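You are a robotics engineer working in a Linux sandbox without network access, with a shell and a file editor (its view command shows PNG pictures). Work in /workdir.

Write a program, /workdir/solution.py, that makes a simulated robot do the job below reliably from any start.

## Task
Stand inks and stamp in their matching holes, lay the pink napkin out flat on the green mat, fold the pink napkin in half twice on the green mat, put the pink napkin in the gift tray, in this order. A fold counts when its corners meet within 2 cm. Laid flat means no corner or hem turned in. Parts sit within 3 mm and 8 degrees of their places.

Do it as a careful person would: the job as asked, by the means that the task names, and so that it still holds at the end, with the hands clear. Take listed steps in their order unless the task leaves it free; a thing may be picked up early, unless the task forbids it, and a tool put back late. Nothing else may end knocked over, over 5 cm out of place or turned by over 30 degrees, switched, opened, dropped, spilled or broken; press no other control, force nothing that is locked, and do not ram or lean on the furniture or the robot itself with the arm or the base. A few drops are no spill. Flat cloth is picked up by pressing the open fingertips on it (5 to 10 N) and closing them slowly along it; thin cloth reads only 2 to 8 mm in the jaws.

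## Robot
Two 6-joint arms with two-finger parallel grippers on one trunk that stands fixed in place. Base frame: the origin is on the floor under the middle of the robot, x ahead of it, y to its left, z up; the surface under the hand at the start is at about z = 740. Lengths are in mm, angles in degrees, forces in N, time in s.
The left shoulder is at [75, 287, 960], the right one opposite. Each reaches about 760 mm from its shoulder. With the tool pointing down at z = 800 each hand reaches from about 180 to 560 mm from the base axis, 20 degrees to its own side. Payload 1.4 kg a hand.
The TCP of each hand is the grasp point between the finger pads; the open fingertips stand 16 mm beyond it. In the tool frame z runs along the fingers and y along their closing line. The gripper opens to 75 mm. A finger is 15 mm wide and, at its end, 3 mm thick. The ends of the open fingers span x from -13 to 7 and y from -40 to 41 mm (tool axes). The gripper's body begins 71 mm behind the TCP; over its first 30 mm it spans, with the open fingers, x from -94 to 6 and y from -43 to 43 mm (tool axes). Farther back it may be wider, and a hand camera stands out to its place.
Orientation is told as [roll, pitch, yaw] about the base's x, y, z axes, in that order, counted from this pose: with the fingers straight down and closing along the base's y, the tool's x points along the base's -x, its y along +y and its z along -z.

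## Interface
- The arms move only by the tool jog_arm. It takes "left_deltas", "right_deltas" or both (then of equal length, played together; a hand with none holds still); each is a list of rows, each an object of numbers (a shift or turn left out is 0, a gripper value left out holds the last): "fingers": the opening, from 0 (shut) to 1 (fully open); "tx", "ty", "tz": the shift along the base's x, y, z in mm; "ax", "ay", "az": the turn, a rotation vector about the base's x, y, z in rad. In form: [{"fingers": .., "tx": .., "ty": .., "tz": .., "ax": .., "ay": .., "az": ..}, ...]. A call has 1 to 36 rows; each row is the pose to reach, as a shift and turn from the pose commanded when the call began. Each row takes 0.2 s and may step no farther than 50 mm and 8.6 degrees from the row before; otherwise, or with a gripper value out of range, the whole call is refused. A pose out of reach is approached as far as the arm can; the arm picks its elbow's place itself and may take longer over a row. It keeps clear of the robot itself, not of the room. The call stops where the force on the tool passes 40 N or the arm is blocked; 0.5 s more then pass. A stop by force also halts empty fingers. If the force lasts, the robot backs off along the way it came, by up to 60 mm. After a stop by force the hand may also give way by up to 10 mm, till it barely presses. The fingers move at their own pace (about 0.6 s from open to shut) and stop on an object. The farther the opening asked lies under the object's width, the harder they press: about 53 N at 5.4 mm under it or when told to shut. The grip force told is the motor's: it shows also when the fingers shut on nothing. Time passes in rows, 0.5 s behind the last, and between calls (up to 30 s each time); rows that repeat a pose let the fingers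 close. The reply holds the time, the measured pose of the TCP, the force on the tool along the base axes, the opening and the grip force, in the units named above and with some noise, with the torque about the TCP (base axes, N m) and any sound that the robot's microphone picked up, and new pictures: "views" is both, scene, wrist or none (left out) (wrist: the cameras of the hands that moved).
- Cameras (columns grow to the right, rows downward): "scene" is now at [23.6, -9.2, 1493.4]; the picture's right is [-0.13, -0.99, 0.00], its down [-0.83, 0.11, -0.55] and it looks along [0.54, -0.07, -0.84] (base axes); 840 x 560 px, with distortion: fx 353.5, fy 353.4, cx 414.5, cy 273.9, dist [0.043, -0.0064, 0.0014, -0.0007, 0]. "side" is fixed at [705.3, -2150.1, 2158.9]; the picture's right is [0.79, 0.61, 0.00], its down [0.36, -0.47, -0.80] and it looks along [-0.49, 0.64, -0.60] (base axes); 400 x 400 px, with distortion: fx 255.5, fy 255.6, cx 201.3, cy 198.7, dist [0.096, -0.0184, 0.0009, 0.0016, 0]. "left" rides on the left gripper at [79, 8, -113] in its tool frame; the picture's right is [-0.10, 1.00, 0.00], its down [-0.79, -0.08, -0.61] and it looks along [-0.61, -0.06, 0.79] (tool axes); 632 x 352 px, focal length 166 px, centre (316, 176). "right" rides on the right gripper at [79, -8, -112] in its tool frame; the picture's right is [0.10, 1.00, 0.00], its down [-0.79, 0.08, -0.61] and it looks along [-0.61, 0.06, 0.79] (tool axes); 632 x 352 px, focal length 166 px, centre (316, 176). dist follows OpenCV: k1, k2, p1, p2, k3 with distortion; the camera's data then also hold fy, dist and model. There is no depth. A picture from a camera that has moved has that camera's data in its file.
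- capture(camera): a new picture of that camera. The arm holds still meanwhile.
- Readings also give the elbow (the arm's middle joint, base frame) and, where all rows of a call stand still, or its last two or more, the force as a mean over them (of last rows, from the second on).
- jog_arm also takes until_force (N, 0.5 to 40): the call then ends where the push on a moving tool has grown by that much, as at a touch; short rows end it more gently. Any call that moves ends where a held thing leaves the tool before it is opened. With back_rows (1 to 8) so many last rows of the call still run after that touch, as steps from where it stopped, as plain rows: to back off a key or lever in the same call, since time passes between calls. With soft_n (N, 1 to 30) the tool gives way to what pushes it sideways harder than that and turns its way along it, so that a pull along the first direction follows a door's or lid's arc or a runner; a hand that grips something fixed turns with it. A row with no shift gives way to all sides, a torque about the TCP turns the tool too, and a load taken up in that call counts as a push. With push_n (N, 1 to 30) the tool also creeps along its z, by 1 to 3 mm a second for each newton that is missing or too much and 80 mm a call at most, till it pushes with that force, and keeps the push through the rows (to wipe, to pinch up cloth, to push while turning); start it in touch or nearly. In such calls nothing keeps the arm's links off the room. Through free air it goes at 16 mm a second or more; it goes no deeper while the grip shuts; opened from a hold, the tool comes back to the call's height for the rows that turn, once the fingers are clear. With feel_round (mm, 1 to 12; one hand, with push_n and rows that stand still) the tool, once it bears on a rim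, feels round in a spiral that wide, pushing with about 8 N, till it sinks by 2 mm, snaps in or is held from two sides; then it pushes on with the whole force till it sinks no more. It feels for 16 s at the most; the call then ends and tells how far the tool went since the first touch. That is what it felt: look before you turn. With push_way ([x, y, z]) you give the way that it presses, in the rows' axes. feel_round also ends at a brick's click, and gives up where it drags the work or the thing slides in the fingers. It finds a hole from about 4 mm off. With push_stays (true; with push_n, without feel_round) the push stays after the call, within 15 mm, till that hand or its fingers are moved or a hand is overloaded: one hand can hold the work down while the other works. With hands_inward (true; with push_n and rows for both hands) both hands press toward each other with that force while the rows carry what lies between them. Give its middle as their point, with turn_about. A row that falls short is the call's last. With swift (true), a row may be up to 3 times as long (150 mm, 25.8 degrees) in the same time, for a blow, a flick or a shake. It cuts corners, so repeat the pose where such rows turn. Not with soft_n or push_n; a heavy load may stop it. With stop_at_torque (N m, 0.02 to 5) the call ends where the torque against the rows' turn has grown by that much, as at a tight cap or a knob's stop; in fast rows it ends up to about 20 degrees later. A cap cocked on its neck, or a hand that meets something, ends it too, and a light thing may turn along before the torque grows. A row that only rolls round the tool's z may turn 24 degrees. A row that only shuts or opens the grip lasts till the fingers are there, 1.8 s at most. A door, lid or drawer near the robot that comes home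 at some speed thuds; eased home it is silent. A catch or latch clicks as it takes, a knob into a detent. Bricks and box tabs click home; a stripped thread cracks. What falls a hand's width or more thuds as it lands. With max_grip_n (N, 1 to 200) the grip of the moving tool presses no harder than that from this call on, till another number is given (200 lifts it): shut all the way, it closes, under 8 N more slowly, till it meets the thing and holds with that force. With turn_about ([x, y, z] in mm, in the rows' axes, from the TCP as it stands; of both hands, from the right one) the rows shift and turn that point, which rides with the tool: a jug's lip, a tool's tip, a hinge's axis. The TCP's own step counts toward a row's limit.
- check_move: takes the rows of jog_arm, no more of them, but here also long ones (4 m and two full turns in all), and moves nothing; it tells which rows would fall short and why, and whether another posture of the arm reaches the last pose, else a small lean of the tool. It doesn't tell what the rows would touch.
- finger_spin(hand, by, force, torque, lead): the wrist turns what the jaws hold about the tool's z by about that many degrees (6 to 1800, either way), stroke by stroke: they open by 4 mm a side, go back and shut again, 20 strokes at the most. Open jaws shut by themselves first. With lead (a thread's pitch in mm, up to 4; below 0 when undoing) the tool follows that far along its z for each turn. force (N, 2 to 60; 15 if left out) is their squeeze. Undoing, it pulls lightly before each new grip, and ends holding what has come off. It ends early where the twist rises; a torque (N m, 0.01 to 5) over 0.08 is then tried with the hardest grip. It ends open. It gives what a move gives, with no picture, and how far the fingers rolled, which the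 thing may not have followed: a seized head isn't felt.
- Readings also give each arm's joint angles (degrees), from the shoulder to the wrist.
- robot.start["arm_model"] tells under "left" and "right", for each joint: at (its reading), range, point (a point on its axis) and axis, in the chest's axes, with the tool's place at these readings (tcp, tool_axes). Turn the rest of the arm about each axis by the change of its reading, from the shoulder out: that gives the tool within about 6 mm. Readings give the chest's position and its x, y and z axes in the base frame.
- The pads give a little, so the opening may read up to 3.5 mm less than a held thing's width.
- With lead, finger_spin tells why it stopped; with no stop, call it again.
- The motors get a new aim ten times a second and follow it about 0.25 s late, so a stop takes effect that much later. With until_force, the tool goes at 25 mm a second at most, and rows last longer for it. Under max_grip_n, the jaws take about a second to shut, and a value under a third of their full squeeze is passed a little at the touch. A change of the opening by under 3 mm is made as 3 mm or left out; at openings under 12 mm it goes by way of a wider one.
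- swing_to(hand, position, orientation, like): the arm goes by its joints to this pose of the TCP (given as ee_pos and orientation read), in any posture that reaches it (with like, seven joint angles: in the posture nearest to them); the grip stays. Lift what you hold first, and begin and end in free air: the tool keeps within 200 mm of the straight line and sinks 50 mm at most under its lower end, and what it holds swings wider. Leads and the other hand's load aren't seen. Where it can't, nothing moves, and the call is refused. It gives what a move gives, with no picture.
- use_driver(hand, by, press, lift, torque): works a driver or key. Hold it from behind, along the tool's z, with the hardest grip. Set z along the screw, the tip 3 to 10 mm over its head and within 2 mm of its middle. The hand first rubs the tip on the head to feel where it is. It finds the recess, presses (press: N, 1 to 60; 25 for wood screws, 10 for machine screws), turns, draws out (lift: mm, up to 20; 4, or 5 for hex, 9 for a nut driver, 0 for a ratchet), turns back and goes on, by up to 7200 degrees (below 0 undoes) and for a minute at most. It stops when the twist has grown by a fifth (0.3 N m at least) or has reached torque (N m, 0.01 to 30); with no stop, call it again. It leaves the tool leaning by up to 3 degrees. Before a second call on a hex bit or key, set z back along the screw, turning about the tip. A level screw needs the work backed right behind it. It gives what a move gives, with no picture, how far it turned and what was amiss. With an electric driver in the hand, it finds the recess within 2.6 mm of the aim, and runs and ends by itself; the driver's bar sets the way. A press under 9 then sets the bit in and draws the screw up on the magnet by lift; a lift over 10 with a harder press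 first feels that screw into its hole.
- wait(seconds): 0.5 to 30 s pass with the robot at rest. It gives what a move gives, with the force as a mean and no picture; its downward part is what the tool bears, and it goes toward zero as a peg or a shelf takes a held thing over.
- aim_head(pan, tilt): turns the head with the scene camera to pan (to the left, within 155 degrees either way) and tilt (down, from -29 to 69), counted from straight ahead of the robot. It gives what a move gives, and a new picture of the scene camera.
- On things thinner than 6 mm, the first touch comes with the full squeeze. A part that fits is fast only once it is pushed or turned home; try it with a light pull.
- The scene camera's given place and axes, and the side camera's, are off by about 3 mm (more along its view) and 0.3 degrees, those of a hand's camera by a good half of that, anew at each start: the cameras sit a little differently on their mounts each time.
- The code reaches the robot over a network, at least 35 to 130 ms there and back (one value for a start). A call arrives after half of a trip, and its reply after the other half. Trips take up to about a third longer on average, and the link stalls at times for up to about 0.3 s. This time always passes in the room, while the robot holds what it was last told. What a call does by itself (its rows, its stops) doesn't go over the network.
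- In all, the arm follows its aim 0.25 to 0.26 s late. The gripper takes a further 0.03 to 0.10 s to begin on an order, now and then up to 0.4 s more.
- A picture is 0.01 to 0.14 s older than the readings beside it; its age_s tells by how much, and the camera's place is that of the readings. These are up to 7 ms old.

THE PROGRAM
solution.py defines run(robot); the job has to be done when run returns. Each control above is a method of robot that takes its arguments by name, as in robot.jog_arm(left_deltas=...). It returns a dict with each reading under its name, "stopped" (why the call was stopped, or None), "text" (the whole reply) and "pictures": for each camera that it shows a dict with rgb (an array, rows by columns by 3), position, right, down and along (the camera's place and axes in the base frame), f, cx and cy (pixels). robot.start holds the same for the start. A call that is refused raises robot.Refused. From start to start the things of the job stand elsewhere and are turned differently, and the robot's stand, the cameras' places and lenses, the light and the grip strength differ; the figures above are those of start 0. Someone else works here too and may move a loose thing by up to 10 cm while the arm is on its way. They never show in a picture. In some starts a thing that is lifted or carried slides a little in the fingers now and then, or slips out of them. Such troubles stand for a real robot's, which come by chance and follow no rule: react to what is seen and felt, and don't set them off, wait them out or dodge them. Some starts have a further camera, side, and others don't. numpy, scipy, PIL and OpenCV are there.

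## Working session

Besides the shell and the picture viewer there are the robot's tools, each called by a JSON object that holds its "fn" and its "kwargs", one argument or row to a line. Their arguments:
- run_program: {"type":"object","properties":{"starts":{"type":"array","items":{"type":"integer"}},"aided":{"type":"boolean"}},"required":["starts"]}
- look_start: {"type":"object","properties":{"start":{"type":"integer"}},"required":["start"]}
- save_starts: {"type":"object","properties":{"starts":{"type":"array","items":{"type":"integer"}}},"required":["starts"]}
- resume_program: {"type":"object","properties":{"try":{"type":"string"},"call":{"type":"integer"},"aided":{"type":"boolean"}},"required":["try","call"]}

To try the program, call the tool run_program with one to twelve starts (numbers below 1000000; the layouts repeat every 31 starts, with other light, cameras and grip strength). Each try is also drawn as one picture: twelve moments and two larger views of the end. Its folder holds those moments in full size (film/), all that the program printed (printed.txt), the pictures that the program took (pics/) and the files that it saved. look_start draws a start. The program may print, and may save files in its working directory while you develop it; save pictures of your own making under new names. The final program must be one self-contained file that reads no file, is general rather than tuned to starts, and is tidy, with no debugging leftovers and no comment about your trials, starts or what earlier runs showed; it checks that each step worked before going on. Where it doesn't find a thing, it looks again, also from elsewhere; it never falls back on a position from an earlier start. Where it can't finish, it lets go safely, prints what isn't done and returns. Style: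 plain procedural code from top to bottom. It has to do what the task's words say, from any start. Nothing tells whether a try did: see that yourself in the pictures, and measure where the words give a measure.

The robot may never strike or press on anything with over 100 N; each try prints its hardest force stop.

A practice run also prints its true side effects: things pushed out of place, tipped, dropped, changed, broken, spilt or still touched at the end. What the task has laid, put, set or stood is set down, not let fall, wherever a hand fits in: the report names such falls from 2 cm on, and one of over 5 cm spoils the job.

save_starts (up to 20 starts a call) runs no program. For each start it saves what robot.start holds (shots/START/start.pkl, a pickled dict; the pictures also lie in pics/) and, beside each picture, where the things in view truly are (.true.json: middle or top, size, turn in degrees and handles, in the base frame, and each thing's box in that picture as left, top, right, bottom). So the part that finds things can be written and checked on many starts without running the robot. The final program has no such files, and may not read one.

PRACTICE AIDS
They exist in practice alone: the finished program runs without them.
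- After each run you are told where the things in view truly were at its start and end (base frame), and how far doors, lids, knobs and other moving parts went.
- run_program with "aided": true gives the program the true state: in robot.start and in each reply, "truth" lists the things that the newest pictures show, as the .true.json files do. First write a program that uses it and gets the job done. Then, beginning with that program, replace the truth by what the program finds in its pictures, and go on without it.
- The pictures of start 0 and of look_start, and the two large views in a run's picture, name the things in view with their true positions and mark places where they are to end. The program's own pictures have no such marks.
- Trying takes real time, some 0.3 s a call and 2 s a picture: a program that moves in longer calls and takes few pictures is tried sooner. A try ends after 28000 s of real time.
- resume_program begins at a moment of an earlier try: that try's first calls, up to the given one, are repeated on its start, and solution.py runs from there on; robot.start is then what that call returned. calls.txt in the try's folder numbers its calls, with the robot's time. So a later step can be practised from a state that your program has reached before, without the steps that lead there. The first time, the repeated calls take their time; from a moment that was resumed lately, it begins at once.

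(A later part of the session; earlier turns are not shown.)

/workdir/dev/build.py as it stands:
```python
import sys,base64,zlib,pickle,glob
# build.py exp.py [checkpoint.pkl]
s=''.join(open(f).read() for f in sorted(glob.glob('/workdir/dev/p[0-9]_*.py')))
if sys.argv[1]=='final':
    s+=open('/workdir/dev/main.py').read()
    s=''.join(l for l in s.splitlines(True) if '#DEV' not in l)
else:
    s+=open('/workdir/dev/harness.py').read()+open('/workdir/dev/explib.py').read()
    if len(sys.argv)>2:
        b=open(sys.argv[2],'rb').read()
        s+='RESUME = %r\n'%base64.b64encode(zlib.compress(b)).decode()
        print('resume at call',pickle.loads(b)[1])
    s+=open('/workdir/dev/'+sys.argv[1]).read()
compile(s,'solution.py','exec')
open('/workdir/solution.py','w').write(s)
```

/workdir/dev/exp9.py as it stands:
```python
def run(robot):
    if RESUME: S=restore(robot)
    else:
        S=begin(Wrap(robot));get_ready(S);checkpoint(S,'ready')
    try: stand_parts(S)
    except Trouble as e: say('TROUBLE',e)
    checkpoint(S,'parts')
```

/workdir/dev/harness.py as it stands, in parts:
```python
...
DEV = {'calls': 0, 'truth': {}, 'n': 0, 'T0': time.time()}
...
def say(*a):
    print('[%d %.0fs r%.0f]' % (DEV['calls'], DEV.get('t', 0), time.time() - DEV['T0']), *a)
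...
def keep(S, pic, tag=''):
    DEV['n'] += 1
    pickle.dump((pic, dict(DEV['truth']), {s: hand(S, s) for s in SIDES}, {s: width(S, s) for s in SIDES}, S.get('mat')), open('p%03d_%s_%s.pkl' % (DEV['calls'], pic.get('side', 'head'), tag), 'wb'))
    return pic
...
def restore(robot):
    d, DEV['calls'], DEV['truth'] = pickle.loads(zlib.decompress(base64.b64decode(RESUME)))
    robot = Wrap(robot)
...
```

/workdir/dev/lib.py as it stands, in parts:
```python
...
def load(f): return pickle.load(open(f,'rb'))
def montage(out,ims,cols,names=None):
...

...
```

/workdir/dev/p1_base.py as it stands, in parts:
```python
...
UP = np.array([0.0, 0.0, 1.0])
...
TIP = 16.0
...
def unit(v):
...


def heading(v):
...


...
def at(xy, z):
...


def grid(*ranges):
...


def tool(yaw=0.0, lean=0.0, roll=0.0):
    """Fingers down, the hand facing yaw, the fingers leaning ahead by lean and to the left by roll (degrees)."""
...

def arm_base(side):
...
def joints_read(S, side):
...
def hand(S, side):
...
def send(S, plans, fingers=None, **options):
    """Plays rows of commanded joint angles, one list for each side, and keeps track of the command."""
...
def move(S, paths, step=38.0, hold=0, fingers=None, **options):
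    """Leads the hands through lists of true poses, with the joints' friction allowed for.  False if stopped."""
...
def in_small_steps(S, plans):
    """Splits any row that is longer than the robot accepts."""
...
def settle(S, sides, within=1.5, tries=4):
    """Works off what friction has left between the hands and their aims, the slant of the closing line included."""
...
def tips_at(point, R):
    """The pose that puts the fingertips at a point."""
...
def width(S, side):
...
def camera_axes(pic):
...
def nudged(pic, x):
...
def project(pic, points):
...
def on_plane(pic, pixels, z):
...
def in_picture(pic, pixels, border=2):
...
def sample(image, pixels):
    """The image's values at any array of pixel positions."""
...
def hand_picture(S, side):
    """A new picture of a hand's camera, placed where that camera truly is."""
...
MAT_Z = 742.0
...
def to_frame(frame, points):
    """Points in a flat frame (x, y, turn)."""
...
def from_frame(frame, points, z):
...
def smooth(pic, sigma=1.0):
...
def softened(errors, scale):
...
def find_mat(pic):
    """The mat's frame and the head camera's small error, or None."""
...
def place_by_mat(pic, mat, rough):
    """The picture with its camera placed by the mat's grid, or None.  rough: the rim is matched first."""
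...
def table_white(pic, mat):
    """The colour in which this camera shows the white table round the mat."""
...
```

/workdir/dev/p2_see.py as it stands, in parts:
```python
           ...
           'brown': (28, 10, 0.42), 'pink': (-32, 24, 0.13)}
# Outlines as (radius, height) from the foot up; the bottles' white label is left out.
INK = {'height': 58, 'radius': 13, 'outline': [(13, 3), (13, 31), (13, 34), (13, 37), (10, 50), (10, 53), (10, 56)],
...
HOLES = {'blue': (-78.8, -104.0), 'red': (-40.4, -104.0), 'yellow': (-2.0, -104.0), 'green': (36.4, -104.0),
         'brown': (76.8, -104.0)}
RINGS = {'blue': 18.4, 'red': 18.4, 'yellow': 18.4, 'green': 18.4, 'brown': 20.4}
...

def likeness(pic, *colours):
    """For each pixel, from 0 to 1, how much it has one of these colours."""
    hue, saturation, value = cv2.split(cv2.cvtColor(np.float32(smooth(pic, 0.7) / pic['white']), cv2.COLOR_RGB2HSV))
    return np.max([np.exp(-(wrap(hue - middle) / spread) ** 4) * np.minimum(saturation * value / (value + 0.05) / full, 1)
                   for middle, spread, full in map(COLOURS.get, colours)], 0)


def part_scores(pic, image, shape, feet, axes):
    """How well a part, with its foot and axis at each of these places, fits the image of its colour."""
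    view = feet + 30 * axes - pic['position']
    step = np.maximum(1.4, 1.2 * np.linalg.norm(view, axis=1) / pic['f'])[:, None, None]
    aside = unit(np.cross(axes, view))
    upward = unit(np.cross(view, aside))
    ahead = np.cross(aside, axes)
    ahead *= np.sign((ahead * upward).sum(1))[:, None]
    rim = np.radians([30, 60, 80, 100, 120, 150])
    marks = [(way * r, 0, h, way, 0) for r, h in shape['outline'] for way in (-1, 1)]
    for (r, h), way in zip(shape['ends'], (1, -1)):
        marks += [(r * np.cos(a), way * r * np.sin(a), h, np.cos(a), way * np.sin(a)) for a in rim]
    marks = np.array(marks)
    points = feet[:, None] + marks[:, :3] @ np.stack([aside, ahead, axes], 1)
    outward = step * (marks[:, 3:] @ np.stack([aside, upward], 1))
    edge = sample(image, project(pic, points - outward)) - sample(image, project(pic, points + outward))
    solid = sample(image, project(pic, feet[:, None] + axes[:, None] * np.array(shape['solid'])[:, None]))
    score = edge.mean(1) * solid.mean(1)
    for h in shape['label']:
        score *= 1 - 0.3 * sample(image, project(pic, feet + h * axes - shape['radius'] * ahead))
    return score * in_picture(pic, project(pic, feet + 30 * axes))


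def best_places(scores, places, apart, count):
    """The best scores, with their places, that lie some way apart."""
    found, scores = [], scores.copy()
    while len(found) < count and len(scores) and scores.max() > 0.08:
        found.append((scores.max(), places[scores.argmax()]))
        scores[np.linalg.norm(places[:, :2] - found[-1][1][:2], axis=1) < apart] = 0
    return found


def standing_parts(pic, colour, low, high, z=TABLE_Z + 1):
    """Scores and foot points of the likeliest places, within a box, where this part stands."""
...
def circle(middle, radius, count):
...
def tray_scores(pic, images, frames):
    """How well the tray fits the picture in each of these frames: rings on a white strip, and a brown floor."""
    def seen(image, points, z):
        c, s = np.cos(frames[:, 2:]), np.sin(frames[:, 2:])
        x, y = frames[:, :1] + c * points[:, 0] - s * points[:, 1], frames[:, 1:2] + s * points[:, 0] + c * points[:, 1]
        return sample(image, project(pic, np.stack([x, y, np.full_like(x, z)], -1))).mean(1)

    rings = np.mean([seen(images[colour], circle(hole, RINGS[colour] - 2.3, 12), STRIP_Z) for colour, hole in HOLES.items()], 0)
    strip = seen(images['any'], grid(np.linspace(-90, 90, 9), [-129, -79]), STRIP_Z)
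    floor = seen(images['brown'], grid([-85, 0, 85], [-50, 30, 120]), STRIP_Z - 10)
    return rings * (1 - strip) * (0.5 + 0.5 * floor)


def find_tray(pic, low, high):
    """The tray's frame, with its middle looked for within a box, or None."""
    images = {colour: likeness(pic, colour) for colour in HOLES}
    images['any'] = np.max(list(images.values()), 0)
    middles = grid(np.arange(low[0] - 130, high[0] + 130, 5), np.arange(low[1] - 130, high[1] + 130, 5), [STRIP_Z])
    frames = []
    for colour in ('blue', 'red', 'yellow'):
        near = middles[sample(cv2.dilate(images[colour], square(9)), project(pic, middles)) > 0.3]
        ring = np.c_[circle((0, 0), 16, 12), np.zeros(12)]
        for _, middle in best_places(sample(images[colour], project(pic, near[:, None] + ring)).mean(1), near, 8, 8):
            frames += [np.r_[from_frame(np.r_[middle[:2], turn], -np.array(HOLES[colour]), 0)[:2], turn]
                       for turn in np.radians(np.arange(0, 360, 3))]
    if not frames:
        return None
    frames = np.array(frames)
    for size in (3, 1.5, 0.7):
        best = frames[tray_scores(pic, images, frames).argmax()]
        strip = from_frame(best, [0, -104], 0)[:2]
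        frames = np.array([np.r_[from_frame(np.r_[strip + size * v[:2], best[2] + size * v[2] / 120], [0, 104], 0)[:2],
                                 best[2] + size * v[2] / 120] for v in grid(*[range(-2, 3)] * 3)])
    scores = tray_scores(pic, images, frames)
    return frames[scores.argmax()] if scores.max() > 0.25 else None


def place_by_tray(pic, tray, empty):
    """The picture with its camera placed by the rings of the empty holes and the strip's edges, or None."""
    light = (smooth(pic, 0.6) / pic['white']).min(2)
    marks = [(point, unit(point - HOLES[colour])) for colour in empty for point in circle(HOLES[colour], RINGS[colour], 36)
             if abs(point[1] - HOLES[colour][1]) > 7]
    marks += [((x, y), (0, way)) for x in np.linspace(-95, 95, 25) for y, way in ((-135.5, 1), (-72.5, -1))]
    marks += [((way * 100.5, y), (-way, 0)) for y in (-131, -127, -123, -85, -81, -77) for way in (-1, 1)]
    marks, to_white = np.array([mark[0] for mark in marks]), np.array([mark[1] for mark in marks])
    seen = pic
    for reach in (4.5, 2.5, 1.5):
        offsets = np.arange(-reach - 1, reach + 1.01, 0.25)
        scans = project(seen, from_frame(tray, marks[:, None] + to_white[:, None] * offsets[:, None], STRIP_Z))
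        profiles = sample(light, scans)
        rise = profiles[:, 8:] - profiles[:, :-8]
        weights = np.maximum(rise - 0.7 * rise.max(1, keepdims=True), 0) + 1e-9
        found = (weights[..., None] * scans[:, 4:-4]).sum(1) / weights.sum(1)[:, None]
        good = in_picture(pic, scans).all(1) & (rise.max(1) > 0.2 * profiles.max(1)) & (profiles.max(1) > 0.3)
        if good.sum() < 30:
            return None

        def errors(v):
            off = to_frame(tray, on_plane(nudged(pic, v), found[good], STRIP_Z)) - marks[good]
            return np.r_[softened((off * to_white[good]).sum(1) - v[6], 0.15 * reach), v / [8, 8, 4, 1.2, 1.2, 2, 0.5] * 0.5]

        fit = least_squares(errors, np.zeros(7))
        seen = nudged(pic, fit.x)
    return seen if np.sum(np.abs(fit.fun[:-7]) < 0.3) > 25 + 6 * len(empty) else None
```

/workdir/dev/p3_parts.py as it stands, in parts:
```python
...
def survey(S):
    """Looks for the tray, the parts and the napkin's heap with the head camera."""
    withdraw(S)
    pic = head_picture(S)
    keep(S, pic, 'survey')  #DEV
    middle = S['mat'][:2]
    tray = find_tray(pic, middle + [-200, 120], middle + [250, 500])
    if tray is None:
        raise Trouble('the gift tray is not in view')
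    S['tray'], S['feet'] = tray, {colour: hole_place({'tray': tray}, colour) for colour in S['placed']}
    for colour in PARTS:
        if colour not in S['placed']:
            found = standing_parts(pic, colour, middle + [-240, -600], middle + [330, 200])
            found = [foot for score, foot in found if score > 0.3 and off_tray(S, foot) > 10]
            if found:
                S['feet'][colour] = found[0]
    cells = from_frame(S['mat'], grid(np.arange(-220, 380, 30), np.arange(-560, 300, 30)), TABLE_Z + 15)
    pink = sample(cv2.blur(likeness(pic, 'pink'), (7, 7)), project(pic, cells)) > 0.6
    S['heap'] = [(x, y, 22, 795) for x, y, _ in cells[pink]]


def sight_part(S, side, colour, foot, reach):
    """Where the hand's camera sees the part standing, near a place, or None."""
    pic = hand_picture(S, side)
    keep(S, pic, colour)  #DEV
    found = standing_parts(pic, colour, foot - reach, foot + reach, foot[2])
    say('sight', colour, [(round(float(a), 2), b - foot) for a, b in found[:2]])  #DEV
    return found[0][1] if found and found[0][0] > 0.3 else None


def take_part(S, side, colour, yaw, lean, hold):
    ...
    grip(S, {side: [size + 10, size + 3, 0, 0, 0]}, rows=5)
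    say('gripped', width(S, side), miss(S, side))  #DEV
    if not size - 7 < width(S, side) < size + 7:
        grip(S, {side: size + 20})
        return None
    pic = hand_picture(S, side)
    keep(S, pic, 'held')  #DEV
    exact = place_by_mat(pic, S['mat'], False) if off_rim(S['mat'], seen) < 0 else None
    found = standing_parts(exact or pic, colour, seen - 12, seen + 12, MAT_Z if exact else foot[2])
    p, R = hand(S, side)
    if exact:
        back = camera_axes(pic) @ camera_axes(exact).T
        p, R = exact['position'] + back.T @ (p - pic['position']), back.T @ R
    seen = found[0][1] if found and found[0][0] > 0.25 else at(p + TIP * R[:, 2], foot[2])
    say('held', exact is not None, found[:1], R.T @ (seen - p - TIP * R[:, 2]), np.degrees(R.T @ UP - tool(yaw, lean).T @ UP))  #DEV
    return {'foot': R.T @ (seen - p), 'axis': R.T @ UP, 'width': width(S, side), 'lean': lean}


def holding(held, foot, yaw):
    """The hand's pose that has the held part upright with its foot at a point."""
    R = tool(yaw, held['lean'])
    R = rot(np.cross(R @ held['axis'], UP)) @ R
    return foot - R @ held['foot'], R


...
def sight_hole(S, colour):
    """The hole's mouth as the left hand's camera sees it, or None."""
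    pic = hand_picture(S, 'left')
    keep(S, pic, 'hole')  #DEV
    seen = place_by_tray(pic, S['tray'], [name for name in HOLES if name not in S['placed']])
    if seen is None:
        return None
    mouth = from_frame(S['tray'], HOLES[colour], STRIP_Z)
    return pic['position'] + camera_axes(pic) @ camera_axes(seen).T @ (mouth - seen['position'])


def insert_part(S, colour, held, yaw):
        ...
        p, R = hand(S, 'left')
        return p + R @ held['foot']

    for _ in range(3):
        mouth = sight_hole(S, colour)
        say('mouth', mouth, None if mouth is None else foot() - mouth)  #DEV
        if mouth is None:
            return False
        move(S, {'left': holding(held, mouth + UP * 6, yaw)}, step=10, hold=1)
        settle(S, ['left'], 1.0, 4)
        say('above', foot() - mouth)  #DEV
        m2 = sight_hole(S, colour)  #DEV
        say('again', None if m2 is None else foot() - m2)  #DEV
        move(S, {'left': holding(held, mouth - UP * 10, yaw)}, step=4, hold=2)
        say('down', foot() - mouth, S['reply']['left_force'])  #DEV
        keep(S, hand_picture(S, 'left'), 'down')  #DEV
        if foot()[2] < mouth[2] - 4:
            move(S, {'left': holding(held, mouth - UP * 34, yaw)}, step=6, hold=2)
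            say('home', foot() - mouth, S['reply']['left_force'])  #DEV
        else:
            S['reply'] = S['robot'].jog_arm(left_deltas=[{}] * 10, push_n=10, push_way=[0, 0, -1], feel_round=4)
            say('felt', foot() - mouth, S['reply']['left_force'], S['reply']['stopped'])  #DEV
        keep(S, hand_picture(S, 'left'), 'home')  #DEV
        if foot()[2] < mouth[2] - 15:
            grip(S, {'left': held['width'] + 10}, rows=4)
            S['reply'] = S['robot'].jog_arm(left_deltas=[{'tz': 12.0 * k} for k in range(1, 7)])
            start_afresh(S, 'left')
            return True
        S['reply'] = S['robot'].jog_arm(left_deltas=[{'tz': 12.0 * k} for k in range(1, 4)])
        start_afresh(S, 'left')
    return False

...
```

View /workdir/pics/a.png

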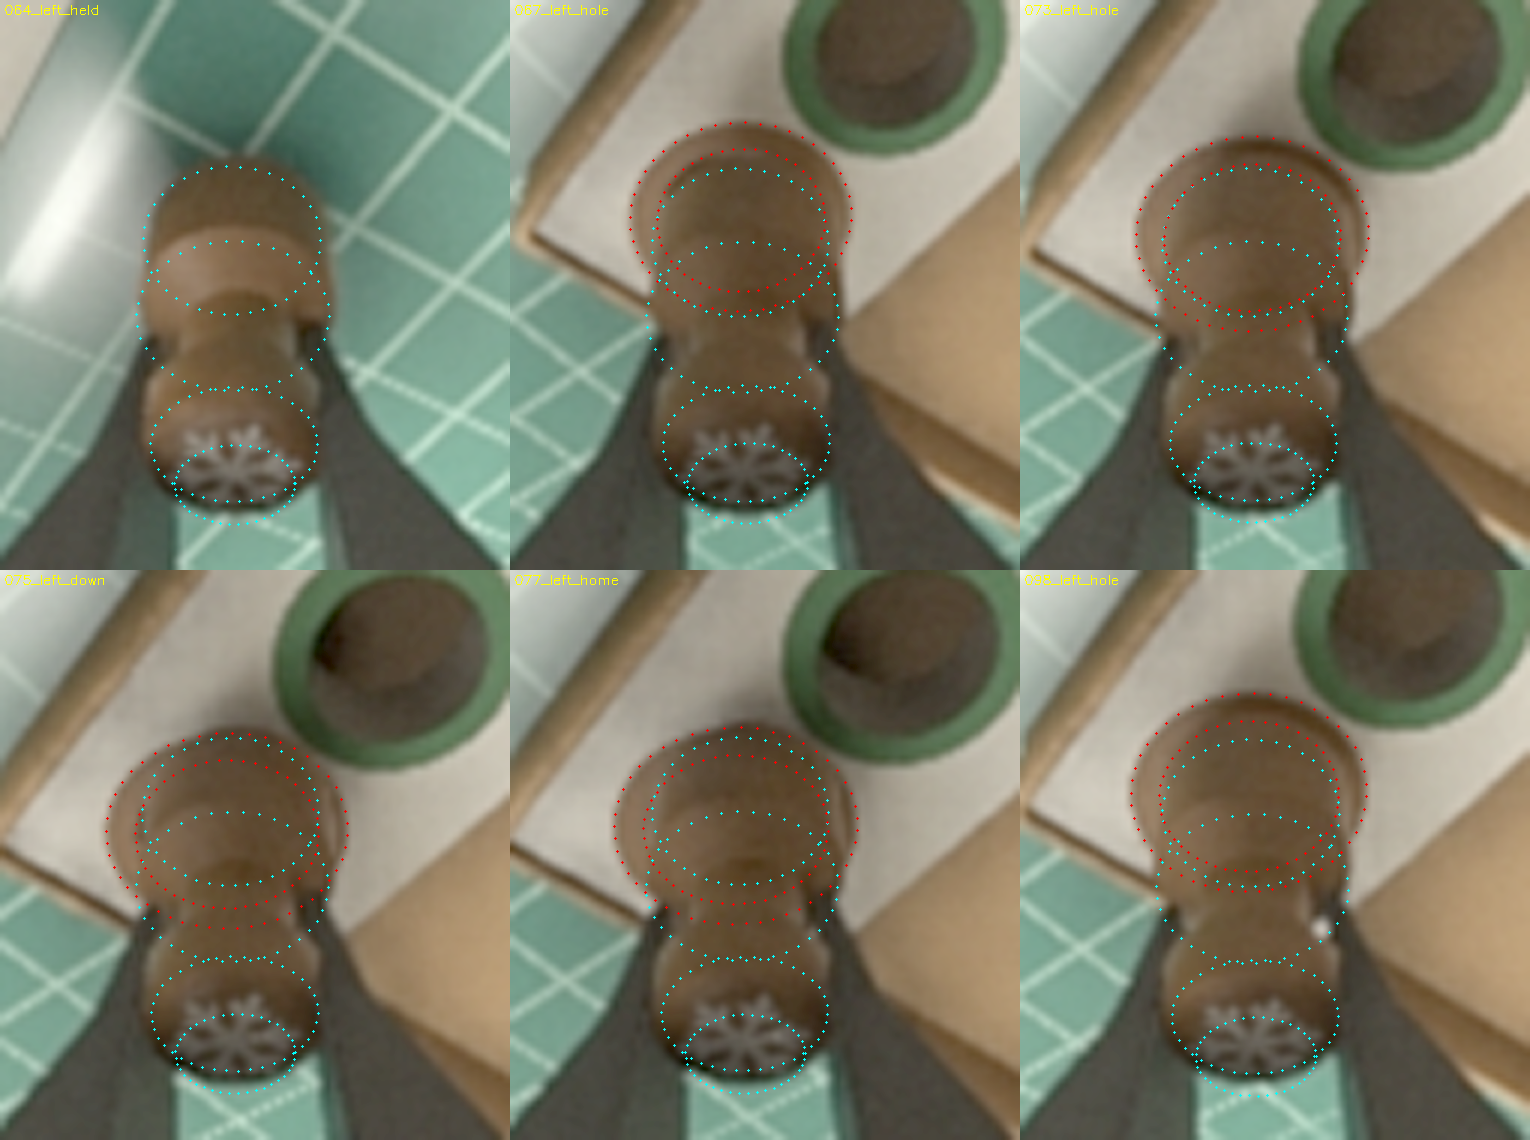

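```bash
cd /workdir && cat > dev/t11.py <<'EOF'
exec(open('/workdir/dev/lib.py').read())
np.set_printoptions(precision=3)
out=[]
for s in range(20):
    d=load(f'shots/{s}/start.pkl');pic=d['pictures']['scene'];pic['position']=np.array(pic['position'],float)
    T={t['name']+('_top' if 'top' in t else ''):t for t in json.load(open(f'shots/{s}/pics/000_scene.true.json'))['things']}
    fm=find_mat(pic)
    if not fm: continue
    mat,e=fm;pic=nudged(pic,e);pic['white']=table_white(pic,mat)
    tr=find_tray(pic,mat[:2]+[-150,150],mat[:2]+[200,500])
    if tr is None: continue
    light=(smooth(pic,0.5)/pic['white']).min(2);x=np.r_[tr,1,0]
    M=np.array([(*HOLES[c],*unit(p-HOLES[c]),RINGS[c]) for c in HOLES for p in circle(HOLES[c],1,36) if abs(p[1]-HOLES[c][1])>.45])
    for it in range(3):
        o=np.arange(-5,5.01,.25);P=(M[:,:2]+M[:,2:4]*M[:,4:])*x[3]
        sc=project(pic,from_frame(x[:3],P[:,None]+M[:,None,2:4]*o[:,None],763));pr=sample(light,sc);ri=pr[:,10:]-pr[:,:-10]
        w=np.maximum(ri-.7*ri.max(1,keepdims=True),0)+1e-9;fo=(w[...,None]*sc[:,5:-5]).sum(1)/w.sum(1)[:,None];g=(ri.max(1)>.15*pr.max(1))&(pr.max(1)>.4)
        Q=on_plane(pic,fo[g],763)
        f=least_squares(lambda v:np.linalg.norm(to_frame(v[:3],Q)-M[g,:2]*v[3],axis=1)-M[g,4]*v[3]-v[4],x,loss='cauchy',f_scale=.4,x_scale='jac');x=f.x
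    t=T['gift tray'];off=mat[:2]-T['green mat_top']['top'][:2]
    c=to_frame(np.r_[t['centre'][:2]+off,np.radians(t['yaw'])],from_frame(x[:3],np.array(HOLES['yellow'])*x[3],0))
    if g.mean()>.9: out.append(np.r_[x[3:],c]);print(s,x[3:],c,np.median(abs(f.fun)))
print(np.median(out,0))
EOF
python3 dev/t11.py
```

```text
0 [ 1.021 -0.105] [   0.409 -106.456] 0.1741492387200747
2 [1.019 0.136] [   0.284 -108.239] 0.16334577477098655
4 [ 1.018 -0.055] [  -4.26 -106.08] 0.0751592539219601
7 [ 1.015 -0.107] [  -2.432 -107.381] 0.09922291213076306
9 [ 1.02  -0.371] [  -1.316 -107.231] 0.18980835047913747
11 [1.014 0.287] [  -4.028 -105.665] 0.12213313059198228
18 [1.019 0.037] [  -2.163 -106.459] 0.11720997138509626
[   1.019   -0.055   -2.163 -106.459]
```

```bash
cd /workdir && python3 - <<'EOF'
s=open('dev/p2_see.py').read()
a=s.index('# Outlines as');b=s.index('def likeness')
s=s[:a]+'''# The parts' shapes as (radius, height) from the foot up: sides and ends of the coloured outline, arcs that show as
# edges (1: the far half, -1: the near half), heights of solid colour and of the label, and (height, width) to grip at.
INK = {'radius': 13, 'sides': [(13, 3), (13, 31), (13, 34), (13, 37), (10, 50), (10, 53), (10, 56)],
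       'ends': [(10, 58, 1), (13, 0, -1)], 'arcs': [(13, 7, -1), (13, 28, -1)],
       'solid': (33, 42, 50), 'label': (14, 21), 'grips': ((28, 26), (44, 20))}
STAMP = {'radius': 15, 'sides': [(15, 3), (15, 7), (15, 11), (15, 15), (8, 33), (11.5, 46), (11.5, 49)],
         'ends': [(11, 51, 1), (15, 0.5, -1)], 'arcs': [(15, 19, -1)],
         'solid': (8, 20, 32), 'label': (), 'grips': ((30, 23), (38, 23))}
PARTS = {'blue': INK, 'red': INK, 'yellow': INK, 'green': INK, 'brown': STAMP}
# The tray in its own frame: outer half size, the holes with their rings' outer radii, and the free floor.
TRAY_HALF = np.array([105.0, 140.0])
HOLES = {'blue': (-80.3, -106.3), 'red': (-41.2, -106.3), 'yellow': (-2.0, -106.3), 'green': (37.1, -106.3),
         'brown': (78.3, -106.3)}
RINGS = {'blue': 18.7, 'red': 18.7, 'yellow': 18.7, 'green': 18.7, 'brown': 20.7}
FLOOR_MIDDLE = np.array([0.0, 31.0])
STRIP_Z = 763.0
FLOOR_Z = 745.0
RIM_Z = 768.0


'''+s[b:]
a=s.index('def part_scores');b=s.index('def best_places')
s=s[:a]+'''def edge_pixels(pic, sides, arcs, feet, axes, step):
    """Pixels just inside and just outside of a part's edges, for each of these feet and axes."""
    view = feet + 30 * axes - pic['position']
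    aside = unit(np.cross(axes, view))
    upward = unit(np.cross(view, aside))
    ahead = np.cross(aside, axes)
    ahead *= np.sign((ahead * upward).sum(1))[:, None]
    marks = [(way * r, 0, h, way, 0) for r, h in sides for way in (-1, 1)]
    marks += [(r * np.cos(a), way * r * np.sin(a), h, np.cos(a), way * np.sin(a))
              for r, h, way in arcs for a in np.radians([30, 50, 70, 90, 110, 130, 150])]
    marks = np.array(marks)
    points = feet[:, None] + marks[:, :3] @ np.stack([aside, ahead, axes], 1)
    outward = step * np.linalg.norm(view, axis=1)[:, None, None] / pic['f'] * (marks[:, 3:] @ np.stack([aside, upward], 1))
    return project(pic, points - outward), project(pic, points + outward)


def part_scores(pic, image, shape, feet, axes):
    """How well a part, with its foot and axis at each of these places, fits the image of its colour."""
    inside, outside = edge_pixels(pic, shape['sides'], shape['ends'], feet, axes, 1.4)
    solid = sample(image, project(pic, feet[:, None] + axes[:, None] * np.array(shape['solid'])[:, None]))
    score = (sample(image, inside) - sample(image, outside)).mean(1) * solid.mean(1)
    facing = unit(np.cross(np.cross(axes, pic['position'] - feet), axes))
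    for h in shape['label']:
        score *= 1 - 0.3 * sample(image, project(pic, feet + h * axes + shape['radius'] * facing))
    return score * in_picture(pic, project(pic, feet + 30 * axes))


def fit_part(pic, shape, foot, axis, free):
    """Sets a part's foot and axis exactly on the edges in the picture; free: rows of (shift, change of the axis)."""
    image = np.log(smooth(pic, 0.6) + 25)
    for size, reach in ((1.0, 6), (0.5, 2), (0.25, 2)):
        steps = size * grid(*[range(-reach, reach + 1)] * len(free)) @ np.array(free, float)
        feet, axes = foot + steps[:, :3], unit(axis + steps[:, 3:])
        inside, outside = edge_pixels(pic, shape['sides'], shape['ends'] + shape['arcs'], feet, axes, 0.8)
        scores = np.sqrt(np.linalg.norm(sample(image, inside) - sample(image, outside), axis=-1) + 0.02).mean(1)
        foot, axis = feet[scores.argmax()], axes[scores.argmax()]
    return foot, axis, scores.max()


'''+s[b:]
s=s.replace("grid(np.linspace(-90, 90, 9), [-129, -79])","grid(np.linspace(-90, 90, 9), [-131, -81])").replace("[0, -104]","[0, -106]").replace("[0, 104]","[0, 106]")
a=s.index('def place_by_tray')
s=s[:a]+'''def place_by_tray(pic, tray, filled):
    """The picture with its camera placed by those parts of the rings that the filled holes leave in view, or None."""
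    light = (smooth(pic, 0.6) / pic['white']).min(2)
    to_white = np.array([way for way in circle((0, 0), 1, 48) if abs(way[1]) > 0.35] * len(HOLES))
    count = len(to_white) // len(HOLES)
    marks = np.repeat(list(HOLES.values()), count, 0) + np.repeat(list(RINGS.values()), count)[:, None] * to_white
    sight = (to_frame(tray, pic['position']) - marks) / (pic['position'][2] - STRIP_Z)
    in_view = np.ones(len(marks), bool)
    for colour, height in itertools.product(filled, range(8, 41, 8)):
        in_view &= np.linalg.norm(marks + height * sight - HOLES[colour], axis=1) > 16.5
    marks, to_white, seen = marks[in_view], to_white[in_view], pic
    for reach in (6, 3, 1.5):
        offsets = np.arange(-reach - 1, reach + 1.01, 0.25)
        scans = project(seen, from_frame(tray, marks[:, None] + to_white[:, None] * offsets[:, None], STRIP_Z))
        profiles = sample(light, scans)
        rise = profiles[:, 8:] - profiles[:, :-8]
        weights = np.maximum(rise - 0.7 * rise.max(1, keepdims=True), 0) + 1e-9
        found = (weights[..., None] * scans[:, 4:-4]).sum(1) / weights.sum(1)[:, None]
        good = in_picture(pic, scans).all(1) & (rise.max(1) > 0.2 * profiles.max(1)) & (profiles.max(1) > 0.2)
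        if good.sum() < 20:
            return None

        def errors(v):
            off = to_frame(tray, on_plane(nudged(pic, v), found[good], STRIP_Z)) - marks[good]
            return np.r_[softened((off * to_white[good]).sum(1) - v[6], 0.15 * reach), v / [8, 8, 3, 0.7, 0.7, 2, 0.3] * 0.5]

        fit = least_squares(errors, np.zeros(7))
        seen = nudged(pic, fit.x)
    return seen if np.sum(np.abs(fit.fun[:-7]) < 0.3) > max(20, 0.6 * good.sum()) else None
'''
open('dev/p2_see.py','w').write(s)

s=open('dev/p3_parts.py').read()
s=s.replace("place_by_tray(pic, S['tray'], [name for name in HOLES if name not in S['placed']])","place_by_tray(pic, S['tray'], S['placed'])")
s=s.replace("if score > 0.3 and off_tray","if score > 0.15 and off_tray")
s=s.replace('''    return found[0][1] if found and found[0][0] > 0.3 else None
''','''    if not found or found[0][0] < 0.3:
        return None
    return fit_part(pic, PARTS[colour], found[0][1], UP, np.eye(6)[:2])[0]
''')
a=s.index("    found = standing_parts(exact or pic");b=s.index("def holding")
s=s[:a]+'''    p, R = hand(S, side)
    if exact:
        back = camera_axes(pic) @ camera_axes(exact).T
        p, R = exact['position'] + back.T @ (p - pic['position']), back.T @ R
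    seen = at(p + TIP * R[:, 2], MAT_Z if exact else foot[2])
    seen = fit_part(exact or pic, PARTS[colour], seen, UP, np.eye(6)[:2])[0]
    say('held', exact is not None, 'err', truth_error(S, colour, seen), R.T @ (seen - p - TIP * R[:, 2]))  #DEV
    return {'foot': R.T @ (seen - p), 'axis': R.T @ UP, 'width': width(S, side), 'lean': lean}


'''+s[b:]
a=s.index("        move(S, {'left': holding(held, mouth + UP * 6");b=s.index("        keep(S, hand_picture(S, 'left'), 'home')")
s=s[:a]+'''        move(S, {'left': holding(held, mouth + UP * 4, yaw)}, step=10, hold=1)
        settle(S, ['left'], 1.0, 3)
        m2 = sight_hole(S, colour)  #DEV
        say('above', foot() - mouth, None if m2 is None else foot() - m2, 'true', truth_hole(colour))  #DEV
        S['reply'] = S['robot'].jog_arm(left_deltas=[{}] * 10, push_n=10, push_way=[0, 0, -1], feel_round=4)
        say('felt', foot() - mouth, S['reply']['left_force'], S['reply']['stopped'])  #DEV
'''+s[b:]
s=s.replace('''        if foot()[2] < mouth[2] - 15:''','''        say('true', truth_hole(colour))  #DEV
        if foot()[2] < mouth[2] - 13:''')
open('dev/p3_parts.py','w').write(s)
s=open('dev/harness.py').read()
s+='''NAMES = dict(blue='blue ink bottle', red='red ink bottle', yellow='yellow ink bottle', green='green ink bottle', brown='snowflake stamp')
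def truth_error(S, colour, foot):
    T = DEV['truth']
    if NAMES[colour] not in T: return None
    return foot[:2] - T[NAMES[colour]]['centre'][:2] - S['mat'][:2] + T['green mat_top']['top'][:2], T[NAMES[colour]]['tilt']
def truth_hole(colour):
    T = DEV['truth']
    if NAMES[colour] not in T: return None
    t, b = T['gift tray'], T[NAMES[colour]]
    return b['centre'][:2] - from_frame(np.r_[t['centre'][:2], np.radians(t['yaw'])], HOLES[colour], 0)[:2], b['foot_top_z'][0], b['tilt']
'''
open('dev/harness.py','w').write(s)
EOF
python3 dev/build.py exp9.py
```

```text
(no output)
```

{"fn": "run_program", "kwargs": {
  "starts": [3,12],
  "aided": true
}}

```text
start 3: the program ran to its end; ended at 189 s after 95 calls; force stops 0; side effects: kit brown is still touched; picture: runs/014_start3/film.png
truly, at the start (base frame, mm): gift tray middle [474.0, 189.0, 755.0], turned -77.0 degrees; blue ink bottle middle [432.0, -309.0, 769.0], turned -1.0 degrees; red ink bottle middle [343.0, -348.0, 769.0], turned -65.0 degrees; yellow ink bottle middle [521.0, -435.0, 769.0], turned 25.0 degrees; green ink bottle middle [272.0, -208.0, 769.0], turned -44.0 degrees; snowflake stamp middle [342.0, -461.0, 767.0], turned -3.0 degrees; pink napkin middle [615.0, -313.0, 757.0], its own corners [[602.0, -212.0, 744.0], [616.0, -328.0, 746.0], [668.0, -441.0, 741.0], [701.0, -274.0, 741.0]], 25% lying open; green mat top [475.0, -50.0, 742.0], turned -90.0 degrees; gift tray top [504.0, 196.0, 746.0], turned -77.0 degrees; green album page middle [396.0, -565.0, 755.0], turned -87.0 degrees; purple album page middle [482.0, -565.0, 755.0], turned -88.0 degrees
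truly, at the end (base frame, mm): gift tray middle [462.0, 196.0, 755.0], turned -81.0 degrees; blue ink bottle middle [432.0, -309.0, 769.0], turned -1.0 degrees; red ink bottle middle [343.0, -348.0, 769.0], turned -65.0 degrees; yellow ink bottle middle [521.0, -435.0, 769.0], turned 25.0 degrees; green ink bottle middle [272.0, -208.0, 769.0], turned -44.0 degrees; snowflake stamp middle [375.0, 99.0, 791.0], turned 103.0 degrees; pink napkin middle [615.0, -313.0, 757.0], its own corners [[602.0, -212.0, 744.0], [616.0, -328.0, 746.0], [668.0, -441.0, 741.0], [701.0, -274.0, 741.0]], 25% lying open; green mat top [475.0, -50.0, 742.0], turned -90.0 degrees; gift tray top [493.0, 201.0, 746.0], turned -81.0 degrees; green album page middle [396.0, -565.0, 755.0], turned -87.0 degrees
[28 53s r40] checkpoint ready
[29 53s r43] == brown [389.3  88.6 745. ] 1.4 -32.7033367804974 10.0 (30, 23) [ 346.2 -467.3  741. ]
[29 53s r43] hand over brown [325.9 -27.4 742. ] -30.31450616913582 12.0 (30, 23)
[31 57s r46] sight brown []
[33 60s r49] == brown [389.4  88.6 745. ] 1.4 -32.69646208666686 10.0 (30, 23) [ 437.1 -466.5  741. ]
[33 60s r49] hand over brown [325.9 -27.4 742. ] -23.826395358393846 12.0 (30, 23)
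[35 64s r52] sight brown [(0.62, array([-2.7, -0.2,  0. ])), (0.19, array([-19.5,   6.1,   0. ]))]
[41 70s r56] sight brown [(0.55, array([0.6, 0.1, 0. ])), (0.19, array([-14.5,   9.2,   0. ]))]
[44 74s r59] gripped 21.7 [-0.7 -1.  -0.4]
[45 75s r60] held False err (array([ 0.6, -3.4]), 1) [ 5.6  0.5 29.1]
[45 75s r60] carry at 820
[48 82s r67] set down [-3.  -1.2  7.9]
[52 89s r74] == brown [389.4  88.6 745. ] 1.4 -32.69646208666686 10.0 (30, 23) [324.4 -30.9 741. ]
[54 94s r77] sight brown [(0.54, array([-0.4, -9.2,  0. ])), (0.16, array([-10.3,   7. ,   0. ]))]
[62 102s r83] sight brown [(0.53, array([ 2.3, -1.7,  0. ])), (0.11, array([ 16.9, -15.7,   0. ]))]
[66 107s r85] gripped 20.7 [-0.6  0.  -0.7]
[67 108s r87] held True err (array([ 1.7, -2.8]), 1) [ 5.2 -1.5 25.6]
[67 108s r87] carry at 758
[70 112s r91] mouth [388.8  87.2 765. ] [-1.9  0.5 12.9]
[75 117s r96] above [-1.7  1.4  1.2] [-1.5  1.   1.5] true (array([-4. ,  4.2]), 767.0, 1)
NOTE 76 ['the left tool went since the first touch: [0.2, 0.2, -0.3]']
[76 136s r114] felt [13.3 -8.1 -4.4] [-4.0, 2.1, 11.1] None
[77 137s r116] true (array([ 9. , -3.8]), 762.0, 5)
[80 140s r119] mouth [384.5  89.9 764.5] [ 1.2 -0.2 -2.1]
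[82 141s r121] above [0.2 0.5 3.3] [-0.1  0.5  3.4] true (array([-3.3,  2.7]), 769.0, 1)
NOTE 83 ['the left tool went since the first touch: [-0.3, -0.4, 0.2]']
[83 160s r139] felt [ 3.4  1.2 -2.9] [-1.8, -0.4, 11.1] None
[84 161s r141] true (array([-3.3,  3.7]), 763.0, 2)
[87 163s r144] mouth [382.9  92.3 763.9] [-14.7   9.6   0. ]
[91 167s r147] above [-0.4 -0.2  3.6] [-0.3 -0.1  2.8] true (array([-3.6,  3.1]), 768.0, 2)
NOTE 92 ['the left tool went since the first touch: [-0.4, -0.5, -0.3]']
[92 186s r166] felt [13.1 -8.8 -2.5] [0.2, -1.1, 10.3] None
[93 187s r168] true (array([ 8.4, -4.9]), 762.0, 4)
[95 189s r170] TROUBLE failed
[95 189s r170] checkpoint parts

start 12: the program ran to its end; ended at 215 s after 130 calls; force stops 0; side effects: kit green is still touched; picture: runs/014_start12/film.png
truly, at the start (base frame, mm): gift tray middle [527.0, 440.0, 753.0], turned 86.0 degrees; blue ink bottle middle [292.0, -225.0, 769.0], turned 163.0 degrees; red ink bottle middle [413.0, -246.0, 769.0], turned 160.0 degrees; yellow ink bottle middle [461.0, -322.0, 769.0], turned -49.0 degrees; green ink bottle middle [351.0, -220.0, 769.0], turned -1.0 degrees; snowflake stamp middle [395.0, -333.0, 767.0], turned 3.0 degrees; pink napkin middle [587.0, -209.0, 758.0], its own corners [[543.0, -123.0, 744.0], [531.0, -212.0, 741.0], [647.0, -341.0, 741.0], [688.0, -144.0, 741.0]], 31% lying open; green mat top [475.0, 50.0, 742.0], turned -90.0 degrees; gift tray top [496.0, 443.0, 744.0], turned 86.0 degrees; green album page middle [396.0, -465.0, 755.0], turned -87.0 degrees; purple album page middle [482.0, -465.0, 755.0], turned -88.0 degrees
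truly, at the end (base frame, mm): gift tray middle [548.0, 450.0, 753.0], turned 86.0 degrees; blue ink bottle middle [292.0, -225.0, 769.0], turned 163.0 degrees; red ink bottle middle [413.0, -246.0, 769.0], turned 160.0 degrees; yellow ink bottle middle [461.0, -322.0, 769.0], turned -49.0 degrees; green ink bottle middle [662.0, 482.0, 791.0], turned 99.0 degrees; snowflake stamp middle [658.0, 520.0, 771.0], turned 125.0 degrees; pink napkin middle [587.0, -209.0, 758.0], its own corners [[543.0, -123.0, 744.0], [531.0, -212.0, 741.0], [647.0, -341.0, 741.0], [688.0, -144.0, 741.0]], 31% lying open; green mat top [475.0, 50.0, 742.0], turned -90.0 degrees; gift tray top [517.0, 452.0, 744.0], turned 86.0 degrees; green album page middle [396.0, -465.0, 755.0], turned -87.0 degrees; purple album page middle [482.0, -465.0, 755.0], turned -88.0 degrees; ribbed drying rest middle [485.0, -465.0, 746.0], turned -90.0 degrees; white album page middle [396.0, -603.0, 755.0], turned -89.0 degrees
wn [635.3 514.2 745. ] 7.247704261823674 20.423137355340376 38.0 (30, 23) [324.3  -5.4 741. ]
[54 93s r75] sight brown [(0.45, array([  8.6, -15.4,   0. ])), (0.19, array([-0.2,  1.7,  0. ]))]
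[61 100s r81] sight brown [(0.43, array([ 6., -9.,  0.])), (0.26, array([-3.,  7.,  0.]))]
[63 104s r83] gripped 21.1 [-1.5  0.  -0.4]
[64 104s r84] held True err (array([ 3. , -4.8]), 1) [19.1  0.8 20. ]
[64 104s r84] carry at 758
[67 112s r91] mouth [634.7 517.6 762.3] [-1.5 -3.9 16.4]
[72 117s r96] above [-1.1  0.4  0.6] [-1.   1.1  0. ] true (array([-5.5, -0.7]), 762.0, 0)
NOTE 73 ['the left tool went since the first touch: [13.2, 4.8, -2.8]']
[73 124s r104] felt [25.6 11.4 -3.9] [4.1, 0.3, 7.3] None
[74 124s r105] true (array([-0.7,  1.3]), 757.0, 10)
[77 127s r108] mouth [640.4 521.1 762.4] [15.8  7.  -2.1]
[80 130s r111] above [-1.2  0.4  4.6] [-0.6  0.1  4.5] true (array([-12.5,  -4.7]), 764.0, 19)
[81 143s r122] felt [ 21.1   8.5 -16.4] [-3.2, -0.4, 7.1] None
[82 144s r124] true (array([3.5, 1.3]), 744.0, 14)
[87 152s r131] == green [640.1 477.  745. ] 10.330339214677387 16.97090950527712 38.0 (28, 26) [ 351.6 -219.5  741. ]
[87 152s r131] hand over green [324.7   0.2 742. ] 15.423018237789261 12.0 (28, 26)
[89 157s r134] sight green [(0.64, array([ 0.8, -0.4,  0. ])), (0.13, array([17.1,  4.8,  0. ]))]
[95 163s r138] sight green [(0.49, array([-3. , -1.4,  0. ])), (0.18, array([-17. ,  -6.1,   0. ]))]
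[97 165s r139] gripped 24.3 [ 0.2  0.3 -0.3]
[98 166s r140] held False err (array([ 1.6, -0.2]), 0) [ 6.2  0.4 27. ]
[98 166s r140] carry at 758
[101 171s r144] set down [-3.7 -1.4  7.2]
[105 178s r150] == green [640.1 477.  745. ] 10.330339214677387 16.97090950527712 38.0 (28, 26) [317.6  -4.6 741. ]
[107 182s r153] sight green [(0.75, array([ 8., -7.,  0.])), (0.2, array([-9.3, 15.8,  0. ]))]
[114 190s r158] sight green [(0.65, array([ 0.6, -1.9,  0. ])), (0.16, array([-12.3,  12.5,   0. ]))]
[116 192s r160] gripped 24.1 [1.2 0.3 0.6]
[117 193s r161] held True err (array([ 0.1, -1.2]), 0) [21.   0.6 16.7]
[117 193s r161] carry at 758
[120 200s r168] mouth [639.1 480.8 761.9] [ 0.5 -5.6 17.3]
[125 205s r174] above [-0.4  1.5  1.3] [-0.4  1.8  0.7] true (array([-1.6,  2.4]), 762.0, 1)
NOTE 126 ['the left tool went since the first touch: [8.8, 3.0, 0.2]']
[126 212s r181] felt [32.1 12.1 -0.7] [6.9, 2.8, 7.8] None
[127 212s r182] true (array([13.4,  5.4]), 761.0, 10)
[130 215s r186] mouth None None
[130 215s r186] TROUBLE failed
[130 215s r186] checkpoint parts
```

```bash
cd /workdir && cat > dev/exp10.py <<'EOF'
def run(robot):
    S=restore(robot);side='left';L=[]
    for P,lean in (([390,90,840],10),([610,420,840],38)):
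        P=np.array(P,float)
        move(S,{side:tips_at(P,tool(heading(P[:2]-arm_base(side)),lean))},hold=2)
        q0=joints_read(S,side)
        for d in np.r_[np.arange(0,3.1,.25),np.arange(2.75,-3.1,-.25),np.arange(-2.75,1.1,.25)]:
            send(S,in_small_steps(S,{side:[q0+np.radians(d)*np.array([.5,1,-1,.7,.7,.7])]*2}))
            L.append((S['command'][side]-q0,joints_read(S,side)-q0,joints_read(S,side),S['reply'][side+'_force'],S['reply'][side+'_ft_torque']))
    pickle.dump(L,open('hyst.pkl','wb'))
EOF
python3 dev/build.py exp10.py runs/014_start3/ck_ready.pkl
cat > dev/t10.py <<'EOF'
exec(open('/workdir/dev/lib.py').read())
ims=[];names=[]
for f,c in [(f,'brown') for f in sorted(glob.glob('runs/014_start3/p*left_brown.pkl')+glob.glob('runs/014_start12/p*left_brown.pkl')+['runs/014_start3/p067_left_held.pkl','runs/014_start12/p064_left_held.pkl'])]+[(f,'green') for f in sorted(glob.glob('runs/014_start12/p*left_green.pkl'))]:
    pic,T,H,W,mat=load(f);p,R=H['left'];t=T['snowflake stamp' if c=='brown' else 'green ink bottle']
    pic=place_by_mat(pic,mat,False) or pic
    foot=at(t['centre'][:2]+mat[:2]-T['green mat_top']['top'][:2],742)
    k=7;x0,y0=(project(pic,foot+27*UP)-[27,38]).astype(int)
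    im=cv2.resize(pic['rgb'][y0:y0+76,x0:x0+54],None,fx=k,fy=k,interpolation=cv2.INTER_CUBIC);im=(255*(im/255)**0.6).astype(np.uint8)
    def draw(pc,P,col):
        for q in project(pc,P): cv2.circle(im,(int((q[0]-x0+.5)*k),int((q[1]-y0+.5)*k)),1,col,-1)
    for r,h in ((15,0),(15,19),(11.5,47),(8,54)) if c=='brown' else ((13,0),(13,7),(13,28),(10,58)): draw(pic,np.c_[circle(foot[:2],r,40),np.full(40,foot[2]+h)],(0,255,255))
    ims.append(im);names.append(f[9:-4]+' tilt %d'%t['tilt'])
montage('pics/a.png',ims,4,names)
EOF
python3 dev/t10.py
```

```text
resume at call 28
```

{"fn": "resume_program", "kwargs": {
  "try": "014_start3",
  "call": 28
}}

```text
start 3: the program ran to its end; ended at 161 s after 108 calls; force stops 0; side effects: none; picture: runs/015_start3/film.png
truly, at the start (base frame, mm): gift tray middle [474.0, 189.0, 755.0], turned -77.0 degrees; blue ink bottle middle [432.0, -309.0, 769.0], turned -1.0 degrees; red ink bottle middle [343.0, -348.0, 769.0], turned -65.0 degrees; yellow ink bottle middle [521.0, -435.0, 769.0], turned 25.0 degrees; green ink bottle middle [272.0, -208.0, 769.0], turned -44.0 degrees; snowflake stamp middle [342.0, -461.0, 767.0], turned -3.0 degrees; pink napkin middle [615.0, -313.0, 757.0], its own corners [[602.0, -212.0, 744.0], [616.0, -328.0, 746.0], [668.0, -441.0, 741.0], [701.0, -274.0, 741.0]], 25% lying open; green mat top [475.0, -50.0, 742.0], turned -90.0 degrees; gift tray top [504.0, 196.0, 746.0], turned -77.0 degrees; green album page middle [396.0, -565.0, 755.0], turned -87.0 degrees; purple album page middle [482.0, -565.0, 755.0], turned -88.0 degrees
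truly, at the end (base frame, mm): gift tray middle [474.0, 189.0, 755.0], turned -77.0 degrees; blue ink bottle middle [432.0, -309.0, 769.0], turned -1.0 degrees; red ink bottle middle [343.0, -348.0, 769.0], turned -65.0 degrees; yellow ink bottle middle [521.0, -435.0, 769.0], turned 25.0 degrees; green ink bottle middle [272.0, -208.0, 769.0], turned -44.0 degrees; snowflake stamp middle [342.0, -461.0, 767.0], turned -3.0 degrees; pink napkin middle [615.0, -313.0, 757.0], its own corners [[602.0, -212.0, 744.0], [616.0, -328.0, 746.0], [668.0, -441.0, 741.0], [701.0, -274.0, 741.0]], 25% lying open; green mat top [475.0, -50.0, 742.0], turned -90.0 degrees; gift tray top [504.0, 196.0, 746.0], turned -77.0 degrees; green album page middle [396.0, -565.0, 755.0], turned -87.0 degrees
```

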